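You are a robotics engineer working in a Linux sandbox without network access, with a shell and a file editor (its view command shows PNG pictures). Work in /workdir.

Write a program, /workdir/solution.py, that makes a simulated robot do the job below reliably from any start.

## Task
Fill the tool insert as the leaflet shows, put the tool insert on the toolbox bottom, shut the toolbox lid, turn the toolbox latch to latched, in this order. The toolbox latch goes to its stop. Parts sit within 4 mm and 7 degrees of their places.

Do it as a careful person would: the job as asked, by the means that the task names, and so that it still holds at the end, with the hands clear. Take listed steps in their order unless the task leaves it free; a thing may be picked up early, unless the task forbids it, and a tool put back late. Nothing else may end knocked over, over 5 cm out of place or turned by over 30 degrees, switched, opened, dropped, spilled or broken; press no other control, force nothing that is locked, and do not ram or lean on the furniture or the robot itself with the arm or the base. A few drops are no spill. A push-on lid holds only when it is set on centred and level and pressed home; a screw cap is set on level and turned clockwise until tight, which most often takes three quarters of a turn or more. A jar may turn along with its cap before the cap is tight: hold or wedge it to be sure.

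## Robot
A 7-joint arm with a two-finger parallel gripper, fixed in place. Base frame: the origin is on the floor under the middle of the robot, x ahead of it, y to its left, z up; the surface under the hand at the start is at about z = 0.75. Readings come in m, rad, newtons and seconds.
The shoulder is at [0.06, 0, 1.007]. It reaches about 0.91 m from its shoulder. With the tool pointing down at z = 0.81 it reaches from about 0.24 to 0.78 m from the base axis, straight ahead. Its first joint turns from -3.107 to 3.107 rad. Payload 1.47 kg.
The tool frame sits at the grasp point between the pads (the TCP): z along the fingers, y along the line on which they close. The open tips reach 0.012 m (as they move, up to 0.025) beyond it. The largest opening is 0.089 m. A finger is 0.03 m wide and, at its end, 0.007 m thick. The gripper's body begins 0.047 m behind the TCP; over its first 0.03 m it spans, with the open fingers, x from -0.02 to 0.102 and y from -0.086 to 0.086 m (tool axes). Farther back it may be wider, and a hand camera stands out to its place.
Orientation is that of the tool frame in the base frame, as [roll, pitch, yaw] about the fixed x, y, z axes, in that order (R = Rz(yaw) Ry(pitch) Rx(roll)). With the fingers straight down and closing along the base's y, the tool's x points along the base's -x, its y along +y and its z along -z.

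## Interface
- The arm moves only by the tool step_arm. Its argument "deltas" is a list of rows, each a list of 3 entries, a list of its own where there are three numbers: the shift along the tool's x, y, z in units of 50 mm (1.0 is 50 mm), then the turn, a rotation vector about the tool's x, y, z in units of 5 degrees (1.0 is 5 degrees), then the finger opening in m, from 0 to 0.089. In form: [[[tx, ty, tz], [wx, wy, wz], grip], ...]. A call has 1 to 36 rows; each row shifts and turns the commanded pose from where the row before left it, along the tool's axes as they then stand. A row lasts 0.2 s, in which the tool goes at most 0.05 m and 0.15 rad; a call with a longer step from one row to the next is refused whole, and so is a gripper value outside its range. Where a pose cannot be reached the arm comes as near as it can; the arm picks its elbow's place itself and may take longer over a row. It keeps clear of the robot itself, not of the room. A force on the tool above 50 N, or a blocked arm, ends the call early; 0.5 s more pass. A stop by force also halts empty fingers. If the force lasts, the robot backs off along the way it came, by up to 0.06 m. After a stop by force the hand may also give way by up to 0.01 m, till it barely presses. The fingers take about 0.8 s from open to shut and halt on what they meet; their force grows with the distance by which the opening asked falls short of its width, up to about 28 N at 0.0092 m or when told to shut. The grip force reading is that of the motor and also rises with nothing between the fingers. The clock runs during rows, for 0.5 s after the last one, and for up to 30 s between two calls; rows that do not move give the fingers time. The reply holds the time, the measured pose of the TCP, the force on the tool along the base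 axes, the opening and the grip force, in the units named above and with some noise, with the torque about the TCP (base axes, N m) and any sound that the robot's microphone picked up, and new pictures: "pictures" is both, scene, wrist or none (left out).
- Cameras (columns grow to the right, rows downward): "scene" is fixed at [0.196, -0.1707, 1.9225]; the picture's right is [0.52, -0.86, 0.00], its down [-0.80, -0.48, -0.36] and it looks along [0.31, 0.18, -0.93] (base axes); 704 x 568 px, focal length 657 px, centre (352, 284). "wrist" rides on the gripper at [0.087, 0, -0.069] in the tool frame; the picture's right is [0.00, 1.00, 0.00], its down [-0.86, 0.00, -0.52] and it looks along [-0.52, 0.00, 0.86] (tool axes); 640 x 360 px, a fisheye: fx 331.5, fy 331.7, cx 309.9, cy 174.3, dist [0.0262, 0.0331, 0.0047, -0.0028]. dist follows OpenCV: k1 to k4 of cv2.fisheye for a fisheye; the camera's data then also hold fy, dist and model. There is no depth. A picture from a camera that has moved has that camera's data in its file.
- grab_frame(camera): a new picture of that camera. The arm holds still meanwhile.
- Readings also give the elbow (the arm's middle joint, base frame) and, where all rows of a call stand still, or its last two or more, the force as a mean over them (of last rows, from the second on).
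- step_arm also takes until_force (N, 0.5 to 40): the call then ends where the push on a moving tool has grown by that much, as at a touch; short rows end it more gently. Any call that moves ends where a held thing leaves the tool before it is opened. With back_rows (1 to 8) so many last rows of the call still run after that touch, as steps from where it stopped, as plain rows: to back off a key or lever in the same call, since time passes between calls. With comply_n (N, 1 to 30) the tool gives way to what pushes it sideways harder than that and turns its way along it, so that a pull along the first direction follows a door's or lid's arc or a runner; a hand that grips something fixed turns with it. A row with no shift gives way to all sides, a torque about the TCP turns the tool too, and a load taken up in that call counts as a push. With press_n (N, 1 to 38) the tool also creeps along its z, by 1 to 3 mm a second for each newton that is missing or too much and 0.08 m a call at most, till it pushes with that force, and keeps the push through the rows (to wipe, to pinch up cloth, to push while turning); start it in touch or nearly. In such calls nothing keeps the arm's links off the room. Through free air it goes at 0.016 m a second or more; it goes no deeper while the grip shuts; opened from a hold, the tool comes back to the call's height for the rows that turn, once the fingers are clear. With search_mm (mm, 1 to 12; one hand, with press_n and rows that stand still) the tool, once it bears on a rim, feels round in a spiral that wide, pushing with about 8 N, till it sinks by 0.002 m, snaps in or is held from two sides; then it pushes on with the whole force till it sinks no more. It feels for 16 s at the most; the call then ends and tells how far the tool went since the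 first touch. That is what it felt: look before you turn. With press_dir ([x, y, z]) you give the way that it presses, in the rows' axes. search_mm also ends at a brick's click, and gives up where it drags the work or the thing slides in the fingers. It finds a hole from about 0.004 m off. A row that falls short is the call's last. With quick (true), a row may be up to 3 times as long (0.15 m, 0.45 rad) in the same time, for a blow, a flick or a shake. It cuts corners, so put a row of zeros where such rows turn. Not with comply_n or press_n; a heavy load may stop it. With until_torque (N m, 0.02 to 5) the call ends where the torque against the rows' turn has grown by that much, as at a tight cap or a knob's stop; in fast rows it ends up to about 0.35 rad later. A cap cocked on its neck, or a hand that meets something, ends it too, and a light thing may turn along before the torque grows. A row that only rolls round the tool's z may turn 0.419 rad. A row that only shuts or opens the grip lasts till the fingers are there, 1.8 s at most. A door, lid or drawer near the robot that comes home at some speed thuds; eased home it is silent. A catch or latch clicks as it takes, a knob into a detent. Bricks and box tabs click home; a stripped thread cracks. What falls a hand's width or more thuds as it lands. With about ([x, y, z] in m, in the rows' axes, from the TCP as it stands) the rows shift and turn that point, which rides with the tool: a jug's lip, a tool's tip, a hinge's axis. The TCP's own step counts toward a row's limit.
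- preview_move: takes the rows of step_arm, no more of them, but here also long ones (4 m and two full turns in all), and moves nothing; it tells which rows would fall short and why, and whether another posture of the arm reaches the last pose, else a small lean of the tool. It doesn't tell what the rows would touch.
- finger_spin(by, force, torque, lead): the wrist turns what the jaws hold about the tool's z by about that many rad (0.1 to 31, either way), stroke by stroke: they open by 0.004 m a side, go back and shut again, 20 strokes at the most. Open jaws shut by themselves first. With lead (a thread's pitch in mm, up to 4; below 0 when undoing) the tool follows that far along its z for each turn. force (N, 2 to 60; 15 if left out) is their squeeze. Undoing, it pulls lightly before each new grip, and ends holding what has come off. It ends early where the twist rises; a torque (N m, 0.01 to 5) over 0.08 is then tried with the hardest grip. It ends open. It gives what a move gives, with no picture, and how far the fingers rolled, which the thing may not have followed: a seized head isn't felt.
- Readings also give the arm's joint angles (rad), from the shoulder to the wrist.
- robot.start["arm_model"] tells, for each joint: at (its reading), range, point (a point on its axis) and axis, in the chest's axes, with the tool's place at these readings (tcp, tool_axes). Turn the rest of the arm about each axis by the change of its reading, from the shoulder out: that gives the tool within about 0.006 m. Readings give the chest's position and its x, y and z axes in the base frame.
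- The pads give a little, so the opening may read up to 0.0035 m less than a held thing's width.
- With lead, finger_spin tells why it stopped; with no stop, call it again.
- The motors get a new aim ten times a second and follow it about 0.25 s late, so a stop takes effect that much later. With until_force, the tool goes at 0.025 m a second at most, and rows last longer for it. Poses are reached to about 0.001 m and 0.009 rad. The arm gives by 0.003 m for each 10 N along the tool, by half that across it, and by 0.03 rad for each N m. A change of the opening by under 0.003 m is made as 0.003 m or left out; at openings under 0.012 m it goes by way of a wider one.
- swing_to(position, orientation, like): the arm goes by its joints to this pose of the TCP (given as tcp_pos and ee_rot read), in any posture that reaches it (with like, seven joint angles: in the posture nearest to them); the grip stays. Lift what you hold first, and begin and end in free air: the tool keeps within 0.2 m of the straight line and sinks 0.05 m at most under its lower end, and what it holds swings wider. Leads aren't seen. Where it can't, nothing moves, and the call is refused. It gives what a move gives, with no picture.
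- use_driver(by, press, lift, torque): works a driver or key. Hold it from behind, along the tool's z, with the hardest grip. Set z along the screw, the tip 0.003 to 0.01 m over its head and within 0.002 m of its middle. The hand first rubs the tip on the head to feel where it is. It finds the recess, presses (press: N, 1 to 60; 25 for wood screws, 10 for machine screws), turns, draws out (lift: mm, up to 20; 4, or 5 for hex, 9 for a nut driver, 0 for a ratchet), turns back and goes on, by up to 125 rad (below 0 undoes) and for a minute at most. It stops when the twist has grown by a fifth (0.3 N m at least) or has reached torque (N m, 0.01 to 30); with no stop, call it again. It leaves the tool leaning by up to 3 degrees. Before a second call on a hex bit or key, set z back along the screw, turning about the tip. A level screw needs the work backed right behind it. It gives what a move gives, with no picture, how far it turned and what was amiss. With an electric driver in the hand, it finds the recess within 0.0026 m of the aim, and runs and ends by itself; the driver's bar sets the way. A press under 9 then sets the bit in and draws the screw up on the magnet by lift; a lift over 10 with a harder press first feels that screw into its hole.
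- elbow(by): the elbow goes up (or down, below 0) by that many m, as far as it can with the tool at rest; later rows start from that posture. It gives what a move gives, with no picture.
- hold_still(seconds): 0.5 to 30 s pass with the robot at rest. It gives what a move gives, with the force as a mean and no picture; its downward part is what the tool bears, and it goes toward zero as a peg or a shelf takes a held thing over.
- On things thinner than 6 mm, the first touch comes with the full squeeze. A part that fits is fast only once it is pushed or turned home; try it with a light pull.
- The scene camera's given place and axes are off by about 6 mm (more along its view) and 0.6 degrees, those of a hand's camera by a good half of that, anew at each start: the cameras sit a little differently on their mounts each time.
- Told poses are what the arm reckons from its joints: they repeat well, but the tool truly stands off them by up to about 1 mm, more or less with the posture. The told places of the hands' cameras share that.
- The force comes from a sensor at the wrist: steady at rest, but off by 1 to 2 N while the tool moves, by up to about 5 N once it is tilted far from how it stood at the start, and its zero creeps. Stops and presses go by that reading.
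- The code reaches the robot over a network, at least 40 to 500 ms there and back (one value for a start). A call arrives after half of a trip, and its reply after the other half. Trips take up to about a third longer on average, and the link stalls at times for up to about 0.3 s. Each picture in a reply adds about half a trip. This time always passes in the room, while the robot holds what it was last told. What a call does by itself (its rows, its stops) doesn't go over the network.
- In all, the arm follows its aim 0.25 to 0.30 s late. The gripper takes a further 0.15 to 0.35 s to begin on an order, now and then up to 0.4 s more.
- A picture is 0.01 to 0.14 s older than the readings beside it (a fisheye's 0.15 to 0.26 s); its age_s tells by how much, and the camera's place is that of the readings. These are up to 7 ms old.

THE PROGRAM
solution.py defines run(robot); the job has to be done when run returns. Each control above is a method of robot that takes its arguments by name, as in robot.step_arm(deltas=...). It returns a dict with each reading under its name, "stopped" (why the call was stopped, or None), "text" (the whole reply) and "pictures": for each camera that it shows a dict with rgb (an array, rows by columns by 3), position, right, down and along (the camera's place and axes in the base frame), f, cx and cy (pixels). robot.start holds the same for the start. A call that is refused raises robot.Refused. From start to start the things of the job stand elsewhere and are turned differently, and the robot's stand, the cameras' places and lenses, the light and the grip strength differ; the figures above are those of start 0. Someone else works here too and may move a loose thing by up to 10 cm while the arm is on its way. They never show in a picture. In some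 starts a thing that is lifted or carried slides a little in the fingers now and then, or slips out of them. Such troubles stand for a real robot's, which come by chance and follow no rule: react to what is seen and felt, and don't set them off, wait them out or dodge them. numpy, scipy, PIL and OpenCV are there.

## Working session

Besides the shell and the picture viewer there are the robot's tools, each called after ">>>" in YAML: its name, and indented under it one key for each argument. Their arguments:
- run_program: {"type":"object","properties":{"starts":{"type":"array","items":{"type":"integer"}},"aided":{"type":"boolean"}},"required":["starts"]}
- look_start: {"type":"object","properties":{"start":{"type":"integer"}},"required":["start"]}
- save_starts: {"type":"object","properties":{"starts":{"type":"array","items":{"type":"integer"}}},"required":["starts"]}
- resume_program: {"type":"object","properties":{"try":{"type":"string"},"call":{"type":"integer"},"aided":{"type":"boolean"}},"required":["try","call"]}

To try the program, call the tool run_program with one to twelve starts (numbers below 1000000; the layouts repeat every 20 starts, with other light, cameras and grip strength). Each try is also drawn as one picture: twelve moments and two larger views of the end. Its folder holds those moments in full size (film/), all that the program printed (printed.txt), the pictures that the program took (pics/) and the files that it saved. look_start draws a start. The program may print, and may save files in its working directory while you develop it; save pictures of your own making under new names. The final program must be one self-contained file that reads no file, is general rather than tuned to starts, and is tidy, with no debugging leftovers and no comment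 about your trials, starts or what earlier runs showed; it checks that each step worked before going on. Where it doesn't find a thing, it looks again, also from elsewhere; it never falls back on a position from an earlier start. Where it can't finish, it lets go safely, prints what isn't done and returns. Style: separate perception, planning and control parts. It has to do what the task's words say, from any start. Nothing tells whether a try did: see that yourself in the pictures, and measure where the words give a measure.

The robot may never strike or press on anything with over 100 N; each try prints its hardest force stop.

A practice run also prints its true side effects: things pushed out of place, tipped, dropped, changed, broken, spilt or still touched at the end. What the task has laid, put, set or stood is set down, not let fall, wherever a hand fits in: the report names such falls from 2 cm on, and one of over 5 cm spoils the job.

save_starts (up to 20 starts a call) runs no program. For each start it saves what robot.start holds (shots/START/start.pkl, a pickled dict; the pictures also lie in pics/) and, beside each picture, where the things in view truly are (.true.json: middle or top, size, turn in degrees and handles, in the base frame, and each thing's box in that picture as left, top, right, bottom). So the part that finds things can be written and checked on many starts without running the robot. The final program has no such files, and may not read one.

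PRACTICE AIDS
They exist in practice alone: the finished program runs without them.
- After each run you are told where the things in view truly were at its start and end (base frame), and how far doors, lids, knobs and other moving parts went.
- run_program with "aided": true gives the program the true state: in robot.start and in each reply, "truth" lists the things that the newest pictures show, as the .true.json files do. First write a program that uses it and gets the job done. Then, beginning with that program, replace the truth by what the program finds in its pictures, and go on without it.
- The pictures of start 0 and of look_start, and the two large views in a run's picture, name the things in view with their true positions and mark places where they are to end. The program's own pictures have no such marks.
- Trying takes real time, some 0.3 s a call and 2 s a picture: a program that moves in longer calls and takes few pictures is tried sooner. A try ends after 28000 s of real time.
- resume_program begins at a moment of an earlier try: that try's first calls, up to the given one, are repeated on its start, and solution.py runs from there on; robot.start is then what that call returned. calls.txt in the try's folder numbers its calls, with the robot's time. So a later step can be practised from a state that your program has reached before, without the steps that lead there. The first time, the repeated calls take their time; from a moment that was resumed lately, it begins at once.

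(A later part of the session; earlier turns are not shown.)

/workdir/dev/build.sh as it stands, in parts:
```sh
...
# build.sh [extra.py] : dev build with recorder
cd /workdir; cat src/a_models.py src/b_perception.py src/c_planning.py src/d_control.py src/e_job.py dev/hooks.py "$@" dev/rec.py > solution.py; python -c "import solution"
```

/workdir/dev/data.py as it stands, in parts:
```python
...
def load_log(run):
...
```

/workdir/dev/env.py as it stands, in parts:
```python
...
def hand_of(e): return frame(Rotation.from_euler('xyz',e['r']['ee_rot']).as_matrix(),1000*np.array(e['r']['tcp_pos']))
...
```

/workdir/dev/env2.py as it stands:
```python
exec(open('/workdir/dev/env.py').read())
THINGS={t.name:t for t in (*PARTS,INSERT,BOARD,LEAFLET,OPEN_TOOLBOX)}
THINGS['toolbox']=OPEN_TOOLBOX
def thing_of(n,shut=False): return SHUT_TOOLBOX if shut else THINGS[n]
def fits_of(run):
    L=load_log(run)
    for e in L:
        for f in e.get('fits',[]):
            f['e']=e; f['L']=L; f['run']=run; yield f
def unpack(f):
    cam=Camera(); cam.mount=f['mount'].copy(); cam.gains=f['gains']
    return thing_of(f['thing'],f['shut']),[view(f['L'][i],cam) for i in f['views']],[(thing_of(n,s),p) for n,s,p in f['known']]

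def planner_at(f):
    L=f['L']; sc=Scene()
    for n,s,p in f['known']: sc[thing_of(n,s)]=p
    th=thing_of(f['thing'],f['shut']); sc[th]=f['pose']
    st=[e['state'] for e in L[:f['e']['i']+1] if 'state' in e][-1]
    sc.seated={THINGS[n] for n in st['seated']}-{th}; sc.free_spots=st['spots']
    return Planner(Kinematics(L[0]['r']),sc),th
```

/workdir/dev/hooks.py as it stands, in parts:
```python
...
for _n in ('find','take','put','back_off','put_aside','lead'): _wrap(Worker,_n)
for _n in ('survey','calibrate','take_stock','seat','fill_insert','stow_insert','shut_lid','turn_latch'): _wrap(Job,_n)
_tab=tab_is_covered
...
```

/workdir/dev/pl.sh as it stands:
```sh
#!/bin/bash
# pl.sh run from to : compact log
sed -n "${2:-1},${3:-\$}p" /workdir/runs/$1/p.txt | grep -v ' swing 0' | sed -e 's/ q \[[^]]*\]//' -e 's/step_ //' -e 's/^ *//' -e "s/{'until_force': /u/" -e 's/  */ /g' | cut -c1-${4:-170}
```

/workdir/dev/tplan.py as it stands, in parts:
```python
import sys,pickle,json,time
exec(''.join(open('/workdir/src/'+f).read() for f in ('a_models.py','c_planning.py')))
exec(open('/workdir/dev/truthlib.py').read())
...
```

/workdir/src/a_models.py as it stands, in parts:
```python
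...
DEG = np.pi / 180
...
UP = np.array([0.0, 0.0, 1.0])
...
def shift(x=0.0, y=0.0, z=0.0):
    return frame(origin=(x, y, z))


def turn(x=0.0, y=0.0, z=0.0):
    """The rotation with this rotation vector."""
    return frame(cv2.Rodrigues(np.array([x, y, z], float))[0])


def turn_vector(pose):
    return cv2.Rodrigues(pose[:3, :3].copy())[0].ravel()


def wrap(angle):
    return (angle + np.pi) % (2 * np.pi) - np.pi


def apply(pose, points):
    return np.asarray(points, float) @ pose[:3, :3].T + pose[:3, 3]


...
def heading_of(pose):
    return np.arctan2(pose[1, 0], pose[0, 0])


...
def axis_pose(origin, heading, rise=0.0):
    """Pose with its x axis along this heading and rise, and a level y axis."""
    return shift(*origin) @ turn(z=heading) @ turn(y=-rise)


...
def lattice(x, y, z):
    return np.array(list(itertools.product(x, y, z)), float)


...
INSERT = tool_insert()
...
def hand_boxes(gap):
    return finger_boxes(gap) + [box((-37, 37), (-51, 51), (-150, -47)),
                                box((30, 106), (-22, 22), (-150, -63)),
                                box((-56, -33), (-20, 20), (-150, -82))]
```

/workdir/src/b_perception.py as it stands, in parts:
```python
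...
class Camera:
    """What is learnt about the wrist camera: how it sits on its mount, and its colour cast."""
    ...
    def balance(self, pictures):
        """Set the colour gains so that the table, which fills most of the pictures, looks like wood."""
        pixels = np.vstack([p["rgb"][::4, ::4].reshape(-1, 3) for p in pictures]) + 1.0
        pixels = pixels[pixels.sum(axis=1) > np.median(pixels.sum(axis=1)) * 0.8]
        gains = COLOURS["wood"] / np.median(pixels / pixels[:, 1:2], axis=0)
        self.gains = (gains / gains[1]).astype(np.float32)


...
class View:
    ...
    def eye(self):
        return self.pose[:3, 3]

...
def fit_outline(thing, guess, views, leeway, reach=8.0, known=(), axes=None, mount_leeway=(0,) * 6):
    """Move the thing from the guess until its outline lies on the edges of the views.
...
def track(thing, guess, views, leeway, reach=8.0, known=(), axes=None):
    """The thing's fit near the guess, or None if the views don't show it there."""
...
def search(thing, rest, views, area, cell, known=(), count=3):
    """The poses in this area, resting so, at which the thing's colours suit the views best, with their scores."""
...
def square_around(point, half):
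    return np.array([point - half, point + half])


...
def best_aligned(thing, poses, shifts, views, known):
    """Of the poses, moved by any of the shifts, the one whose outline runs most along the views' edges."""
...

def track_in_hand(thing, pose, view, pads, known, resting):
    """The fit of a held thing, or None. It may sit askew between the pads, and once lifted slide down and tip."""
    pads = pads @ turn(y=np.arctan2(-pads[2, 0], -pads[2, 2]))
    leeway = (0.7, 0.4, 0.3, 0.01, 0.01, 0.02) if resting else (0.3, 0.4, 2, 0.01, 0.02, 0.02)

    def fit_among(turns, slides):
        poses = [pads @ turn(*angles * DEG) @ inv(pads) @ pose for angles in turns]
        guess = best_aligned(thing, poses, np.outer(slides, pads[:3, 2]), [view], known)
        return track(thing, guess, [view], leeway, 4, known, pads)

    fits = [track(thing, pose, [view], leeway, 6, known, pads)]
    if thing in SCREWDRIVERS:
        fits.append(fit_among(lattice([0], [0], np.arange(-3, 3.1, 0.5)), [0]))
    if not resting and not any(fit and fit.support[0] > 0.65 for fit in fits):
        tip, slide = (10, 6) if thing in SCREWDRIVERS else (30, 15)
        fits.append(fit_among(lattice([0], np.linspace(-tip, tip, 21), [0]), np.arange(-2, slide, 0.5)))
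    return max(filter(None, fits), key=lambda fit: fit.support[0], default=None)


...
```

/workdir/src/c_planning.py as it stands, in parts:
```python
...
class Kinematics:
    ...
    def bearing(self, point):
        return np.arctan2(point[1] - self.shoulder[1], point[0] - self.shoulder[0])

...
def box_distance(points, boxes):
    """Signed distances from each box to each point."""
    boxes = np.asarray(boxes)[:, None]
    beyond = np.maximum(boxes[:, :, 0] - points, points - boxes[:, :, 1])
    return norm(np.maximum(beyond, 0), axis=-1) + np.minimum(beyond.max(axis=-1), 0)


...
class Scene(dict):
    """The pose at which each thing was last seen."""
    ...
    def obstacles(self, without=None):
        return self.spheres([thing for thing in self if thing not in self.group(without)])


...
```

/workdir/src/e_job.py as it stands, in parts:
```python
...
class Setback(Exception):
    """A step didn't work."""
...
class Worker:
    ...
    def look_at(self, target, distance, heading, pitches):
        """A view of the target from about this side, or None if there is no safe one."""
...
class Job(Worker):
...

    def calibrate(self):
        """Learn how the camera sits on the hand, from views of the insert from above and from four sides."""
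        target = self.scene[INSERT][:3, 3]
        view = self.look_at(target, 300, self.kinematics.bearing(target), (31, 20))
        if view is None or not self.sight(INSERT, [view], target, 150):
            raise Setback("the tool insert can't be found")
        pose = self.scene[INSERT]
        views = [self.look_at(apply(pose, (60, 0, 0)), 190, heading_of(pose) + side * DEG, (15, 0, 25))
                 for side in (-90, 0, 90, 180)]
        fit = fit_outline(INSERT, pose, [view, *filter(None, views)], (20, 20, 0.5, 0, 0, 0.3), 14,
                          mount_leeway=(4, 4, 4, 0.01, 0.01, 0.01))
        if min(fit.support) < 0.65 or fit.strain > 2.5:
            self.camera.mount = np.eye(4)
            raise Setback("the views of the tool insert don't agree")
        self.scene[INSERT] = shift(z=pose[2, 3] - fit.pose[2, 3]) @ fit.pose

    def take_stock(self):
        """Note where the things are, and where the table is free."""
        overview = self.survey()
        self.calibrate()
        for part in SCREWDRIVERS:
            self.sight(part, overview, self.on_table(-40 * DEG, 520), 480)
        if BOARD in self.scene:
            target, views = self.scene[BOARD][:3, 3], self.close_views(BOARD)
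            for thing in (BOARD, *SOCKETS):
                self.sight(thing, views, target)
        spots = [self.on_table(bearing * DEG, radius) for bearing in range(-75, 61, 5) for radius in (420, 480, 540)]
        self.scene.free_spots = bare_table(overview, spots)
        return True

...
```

View /workdir/v/a.png

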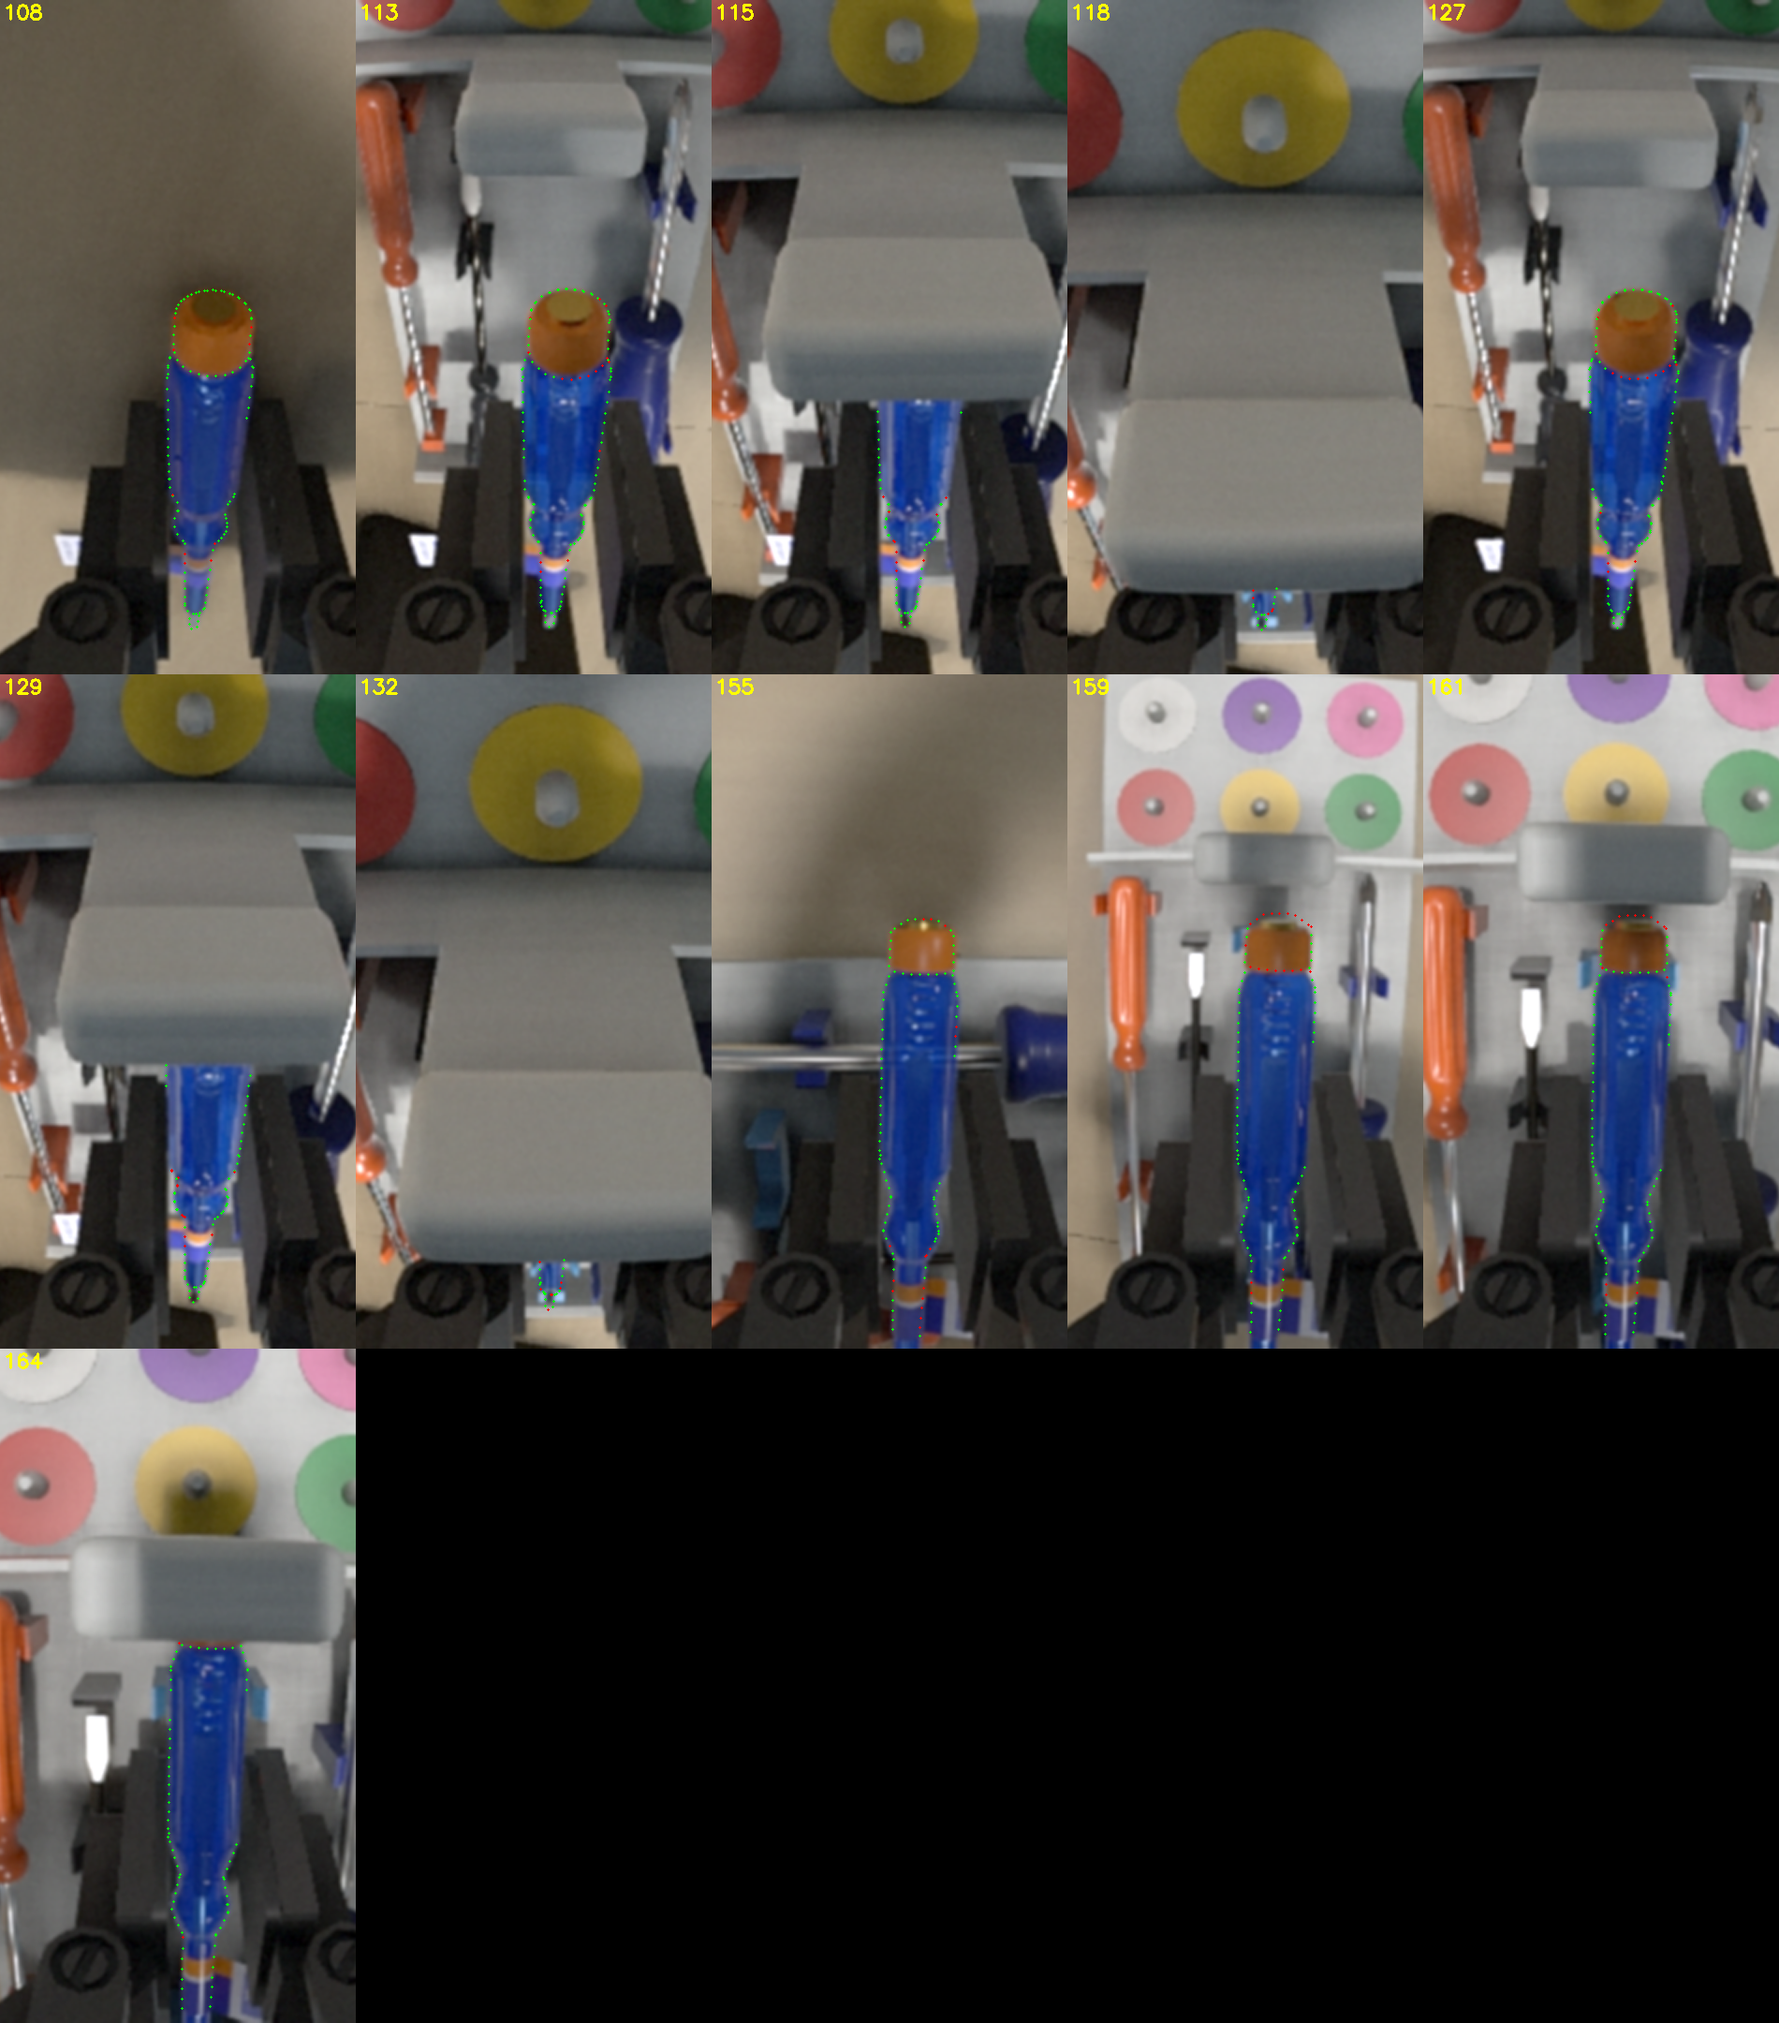

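```bash
cd /workdir; dev/pl.sh 019_start69 384 396 130; grep -B1 'hand was stopped' runs/019_start69/p.txt runs/019_start74/p.txt | grep step_ | sed -e 's/ q \[.*//' | cut -c1-140; cat > dev/y1.py <<'E'
exec(open('/workdir/dev/env2.py').read())
for run,i in (('019_start69',210),('019_start69',257),('019_start69',314),('019_start74',197),('016_start58',218)):
    F=[f for f in fits_of(run) if f['e']['i']<i and f['thing']=='tool insert']; f=F[-1]; L=f['L']; I=f['pose']; H=inv(I)@hand_of(L[i]); gap=1000*L[i]['r']['finger_gap']
    sc=Scene(); sc[INSERT]=np.eye(4); S=sc.obstacles(); B=np.array(hand_boxes(gap)); d=box_distance(apply(inv(H),S[:,:3]),B)-S[:,3]; b,p=np.unravel_index(d.argmin(),d.shape)
    print(run,i,'tcp',H[:3,3].round(1),'x',H[:3,0].round(2),'z',H[:3,2].round(2),'gap',round(gap,1),'clear %.1f'%d.min(),'box',b,'pt',S[p].round(1),'in hand',apply(inv(H),S[p,:3]).round(1))
E
python dev/y1.py
```

```text
#204 17 u5} t 536.4 [700.3, -52.4, 795.2] F [-0.4, -0.5, 0.5] g 21.7 0.1 
#205 4 t 538.5 [700.2, -52.5, 795.3] F [-0.4, -0.51, 0.52] g 11.8 27.6 
#206 3 t 539.7 [700.2, -52.5, 795.3] F [-0.39, -0.52, 0.51] g 11.8 27.8 PIC 
fit track_i yellow soc ok [79] c0.71 s0.0 [ 0.2 -0.6 0.1 0.2 0. 0.5]
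#207 13 t 543.1 [699.8, -52.2, 865.4] F [-0.5, -0.4, 0.1] g 11.8 27.7 
== put @207 yellow socket
#209 3 t 546.0 [589.5, -173.3, 860.5] F [-0.58, -0.33, 0.35] g 11.8 27.7 PIC 
fit track_i yellow soc ok [89] c0.87 s0.0 [-0. 0.6 -1. 0.2 0.2 -0.5]
fit keep_up tool inser ok [80] c0.85 s0.0 [ 0.1 -0.2 0. 0. -0. 0. ]
#210 12 u5} t 548.6 [590.2, -173.1, 836.0] F [-0.5, -0.6, 1.1] g 11.8 28.3 ["stopped in row 9: the force on the tool changed by as
!! SETBACK the hand was stopped on its way @210
== back_off @210 yellow socket
runs/019_start69/p.txt-   #210 step_ 12 {'until_force': 5} t 548.6 [590.2, -173.1, 836.0] F [-0.5, -0.6, 1.1] g 11.8 28.3
runs/019_start69/p.txt-   #220 step_ 12 {'until_force': 5} t 572.7 [591.3, -173.6, 835.9] F [-0.8, -0.5, 0.8] g 11.8 27.7
runs/019_start69/p.txt-   #230 step_ 12 {'until_force': 5} t 597.2 [590.6, -173.3, 836.1] F [-0.2, -0.6, 1.0] g 11.8 28.2
runs/019_start69/p.txt-   #257 step_ 12 {'until_force': 5} t 657.9 [591.8, -173.3, 836.0] F [-0.4, -0.5, 0.8] g 12.5 27.5
runs/019_start69/p.txt-   #267 step_ 12 {'until_force': 5} t 682.7 [592.6, -173.9, 835.9] F [-0.5, -0.2, 0.9] g 12.5 28.0
runs/019_start69/p.txt-   #277 step_ 12 {'until_force': 5} t 707.3 [592.4, -174.2, 835.7] F [-0.6, -0.3, 1.1] g 12.5 27.9
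runs/019_start69/p.txt-   #304 step_ 12 {'until_force': 5} t 771.9 [592.1, -173.9, 835.6] F [0.1, -0.5, 1.1] g 11.8 27.8
runs/019_start69/p.txt-   #314 step_ 12 {'until_force': 5} t 795.9 [593.3, -174.4, 835.8] F [-0.5, -0.2, 1.1] g 11.8 28.0
runs/019_start74/p.txt-   #197 step_ 12 {'until_force': 5} t 484.4 [541.3, 60.6, 836.3] F [-0.3, 0.0, 0.8] g 12.4 27.9
runs/019_start74/p.txt-   #207 step_ 12 {'until_force': 5} t 507.1 [542.0, 60.1, 836.2] F [-0.3, -0.3, 0.4] g 12.4 28.0
019_start69 210 tcp [79.3  0.5 82.5] x [ 0.99  0.01 -0.17] z [-0.17 -0.01 -0.99] gap 11.8 clear 0.3 box 1 pt [59.3 12.  60.5  0. ] in hand [-15.8 -11.8  25. ]
019_start69 257 tcp [78.9  0.5 82.5] x [ 0.98 -0.   -0.18] z [-0.18 -0.   -0.98] gap 12.5 clear 0.1 box 1 pt [59.3 12.  60.5  0. ] in hand [-15.5 -11.4  25.1]
019_start69 314 tcp [79.8  0.3 82.3] x [ 0.99 -0.   -0.17] z [-0.17 -0.   -0.99] gap 11.8 clear 1.0 box 0 pt [ 59.3 -12.   60.5   0. ] in hand [-16.5  12.3  25. ]
019_start74 197 tcp [78.2 -0.1 82.8] x [ 0.99  0.   -0.17] z [-0.17 -0.   -0.99] gap 12.4 clear 0.2 box 1 pt [59.3 12.  60.5  0. ] in hand [-14.8 -12.1  25.2]
016_start58 218 tcp [79.2 -0.7 82.9] x [ 0.98  0.01 -0.18] z [-0.18  0.   -0.98] gap 12.1 clear 0.6 box 0 pt [59.3 -8.  60.5  0. ] in hand [-15.7   7.1  25.6]
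```

```bash
cd /workdir; cp -r src src_old5; cat > dev/ed.py <<'E'
def sub(f,a,b):
    f='/workdir/src/'+{'a':'a_models.py','b':'b_perception.py','c':'c_planning.py','d':'d_control.py','e':'e_job.py'}[f]
    s=open(f).read(); assert s.count(a)==1,(f,a,s.count(a)); open(f,'w').write(s.replace(a,b))
def between(f,a,b,new):
    f='/workdir/src/'+{'a':'a_models.py','b':'b_perception.py','c':'c_planning.py','d':'d_control.py','e':'e_job.py'}[f]
    s=open(f).read(); assert s.count(a)==1,(f,a,s.count(a)); i=s.index(a); j=s.index(b,i+1); open(f,'w').write(s[:i]+new+s[j:])
E
python - <<'E'
exec(open('/workdir/dev/ed.py').read())
sub('b','''def track_in_hand(''','''def calibrate(camera, thing, guess, views):
    """Correct the camera's mount so that views from all sides agree on a thing. Returns its pose, or None."""
    span, turned = np.arange(-18, 18.1, 2.0), [guess @ turn(z=spin * DEG) for spin in (-4, -2, 0, 2, 4)]
    seen = {}
    for view in views:
        aligned = best_aligned(thing, turned, lattice(span, span, span[1::4]), [view], ())
        fit = track(thing, aligned, [view], (4, 4, 6, 0, 0, 0.05))
        if fit and fit.support[0] > 0.7:
            seen[view] = fit.pose
    if len(seen) < 4:
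        return None
    rows = np.vstack([np.c_[np.eye(3)[:, :2], -view.pose[:3, :3]] for view in seen])
    places = np.concatenate([pose[:3, 3] - guess[2, 3] * UP for pose in seen.values()])
    x, y, *offset = np.linalg.lstsq(rows, places, rcond=None)[0]
    before, camera.mount = camera.mount, camera.mount @ shift(*offset)
    pose = axis_pose((x, y, guess[2, 3]), heading_of(next(iter(seen.values()))))
    fit = fit_outline(thing, pose, list(seen), (4, 4, 0.1, 0, 0, 0.05), 6, mount_leeway=(4, 4, 4, 0.01, 0.01, 0.01))
    if min(fit.support) > 0.65 and fit.strain < 2.5:
        return fit.pose
    camera.mount = before
    return None


def track_in_hand(''')
between('e','    def calibrate(self):','    def take_stock','''    def learn_camera_mount(self):
        """Calibrate the camera by views of the insert from above and from four sides."""
        target = self.scene[INSERT][:3, 3]
        view = self.look_at(target, 300, self.kinematics.bearing(target), (31, 20))
        score, pose = search(INSERT, INSERT.rests[0], [view], square_around(target, 150), 3)[0] if view else (0, None)
        if score < 0.4:
            raise Setback("the tool insert isn't where it was")
        self.scene[INSERT] = pose
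        views = [self.look_at(apply(pose, (60, 0, 0)), 190, heading_of(pose) + side * DEG, (15, 0, 25))
                 for side in (-90, 0, 90, 180)]
        pose = calibrate(self.camera, INSERT, pose, [view, *filter(None, views)])
        if pose is None:
            raise Setback("the views of the tool insert don't agree")
        self.scene[INSERT] = pose

''')
sub('e','        self.calibrate()\n','        self.learn_camera_mount()\n')
E
sed -i "s/'survey','calibrate'/'survey','learn_camera_mount'/" dev/hooks.py
cat > dev/cal5.py <<'E'
exec(open('/workdir/dev/env2.py').read())
from multiprocessing import Pool
def one(run):
    run=os.path.basename(run.rstrip('/')); L=load_log(run); P=[e for e in L if 'file' in e]; out=[]
    cam=Camera(); cam.balance([pic(e) for e in P[:3]])
    i0=[k for k,e in enumerate(P) if e['tag'].startswith(('calibrate','learn'))][0]
    E=[e for e in P[i0:i0+5] if e['tag'].startswith(('calibrate','learn'))]
    if len(E)<2: E=E+[]
    V=[view(e,cam) for e in E]; t=[t for t in E[0]['r']['truth'] if t['name']=='tool insert'][0]; c=1000*np.array(t['centre'])
    t0=time.time(); score,pose=search(INSERT,INSERT.rests[0],V[:1],square_around(c,150),3)[0]
    global fit_outline
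    g=calibrate(cam,INSERT,pose,V)
    return '%s %d score %.2f coarse %s %.0f | %s mount %s %s %.1fs'%(run,len(V),score,(pose[:3,3]-c)[:2].round(0),wrap(heading_of(pose)-t['yaw']*DEG)/DEG,None if g is None else (g[:3,3]-c)[:2].round(1),cam.mount[:3,3].round(1),(turn_vector(cam.mount)/DEG).round(2),time.time()-t0)
with Pool(6) as p: print('\n'.join(p.map(one,sys.argv[1:])))
E
nproc; OMP_NUM_THREADS=1 python dev/cal5.py runs/016_* runs/019_*
```

```text
2
016_start42 5 score 0.83 coarse [-3.  3.] -3 | [1.2 0.8] mount [-0.6 -0.2 -1.9] [-0.03  0.24 -0.07] 10.4s
016_start43 5 score 0.82 coarse [0. 3.] -0 | [ 1.  -0.4] mount [ 0.5 -1.5 -5.8] [0.34 0.14 0.09] 12.8s
016_start44 5 score 0.83 coarse [3. 0.] -0 | [0.4 0.1] mount [ 2.2  3.4 -4.7] [ 0.22 -0.17  0.19] 12.3s
016_start46 5 score 0.82 coarse [6. 6.] -1 | [-0.3  1.2] mount [ 1.9  3.8 -5.3] [0.16 0.12 0.12] 10.8s
016_start48 5 score 0.84 coarse [3. 0.] 2 | [-0.8  1.5] mount [-1.5  1.2  2.5] [-0.31  0.02  0.06] 11.9s
016_start57 5 score 0.83 coarse [-3.  3.] 1 | [ 1.3 -0. ] mount [ 0.1 -4.3 -1.2] [-0.    0.37  0.27] 12.0s
016_start58 5 score 0.82 coarse [0. 0.] 1 | None mount [-0. -0. -0.] [0. 0. 0.] 12.3s
016_start59 5 score 0.83 coarse [ 0. -3.] -3 | None mount [0. 0. 0.] [0. 0. 0.] 12.2s
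019_start60 5 score 0.80 coarse [0. 0.] -1 | [-0.1  0.4] mount [-2.1 -1.9  0.8] [-0.18 -0.06  0.05] 13.2s
019_start61 5 score 0.80 coarse [-3. -3.] 1 | [-0.9  0.5] mount [-2.9 -1.6 -0. ] [ 0.15 -0.08 -0.06] 10.3s
019_start65 5 score 0.82 coarse [3. 0.] -2 | [ 1.3 -0.2] mount [-1.1  1.3 -0.7] [ 0.33  0.05 -0.03] 12.1s
019_start67 5 score 0.83 coarse [ 0. -3.] -1 | [ 0.  -1.3] mount [ 0.3 -0.4  1.4] [ 0.19 -0.06  0.07] 9.8s
019_start69 5 score 0.83 coarse [ 0. -3.] -1 | [0.  1.8] mount [-5.1 -0.   2.6] [0.01 0.19 0.18] 12.5s
019_start70 5 score 0.83 coarse [ 3. -3.] -2 | [0.8 1.2] mount [ 0.1 -2.2  3.9] [-0.24 -0.23  0.06] 10.6s
019_start71 5 score 0.79 coarse [0. 3.] -0 | [-0.3 -0.4] mount [ 3.6  0.4 -5.9] [ 0.33 -0.16  0.02] 12.8s
019_start72 5 score 0.83 coarse [ 9. -3.] -4 | [0.7 1.1] mount [-2.1  3.7  5. ] [-0.28 -0.02  0.13] 8.7s
019_start73 5 score 0.81 coarse [3. 0.] 2 | [1.1 0.5] mount [0.1 3.8 0.8] [0.12 0.25 0.1 ] 11.7s
019_start74 5 score 0.82 coarse [3. 0.] -0 | None mount [-0.  0.  0.] [0. 0. 0.] 10.8s
019_start75 1 score 0.82 coarse [6. 3.] -2 | None mount [-0. -0.  0.] [0. 0. 0.] 2.2s
019_start76 5 score 0.83 coarse [0. 0.] -0 | [-0.2 -0.4] mount [ 0.1 -0.6 -0.8] [0.28 0.04 0.28] 4.5s
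```

```bash
cd /workdir; wc -l src/*; cat dev/build.sh; ls runs | tail -5
```

```text
  363 src/a_models.py
  507 src/b_perception.py
  468 src/c_planning.py
   85 src/d_control.py
  485 src/e_job.py
 1908 total
#!/bin/bash
# build.sh [extra.py] : dev build with recorder
cd /workdir; cat src/a_models.py src/b_perception.py src/c_planning.py src/d_control.py src/e_job.py dev/hooks.py "$@" dev/rec.py > solution.py; python -c "import solution"
019_start72
019_start73
019_start74
019_start75
019_start76
```

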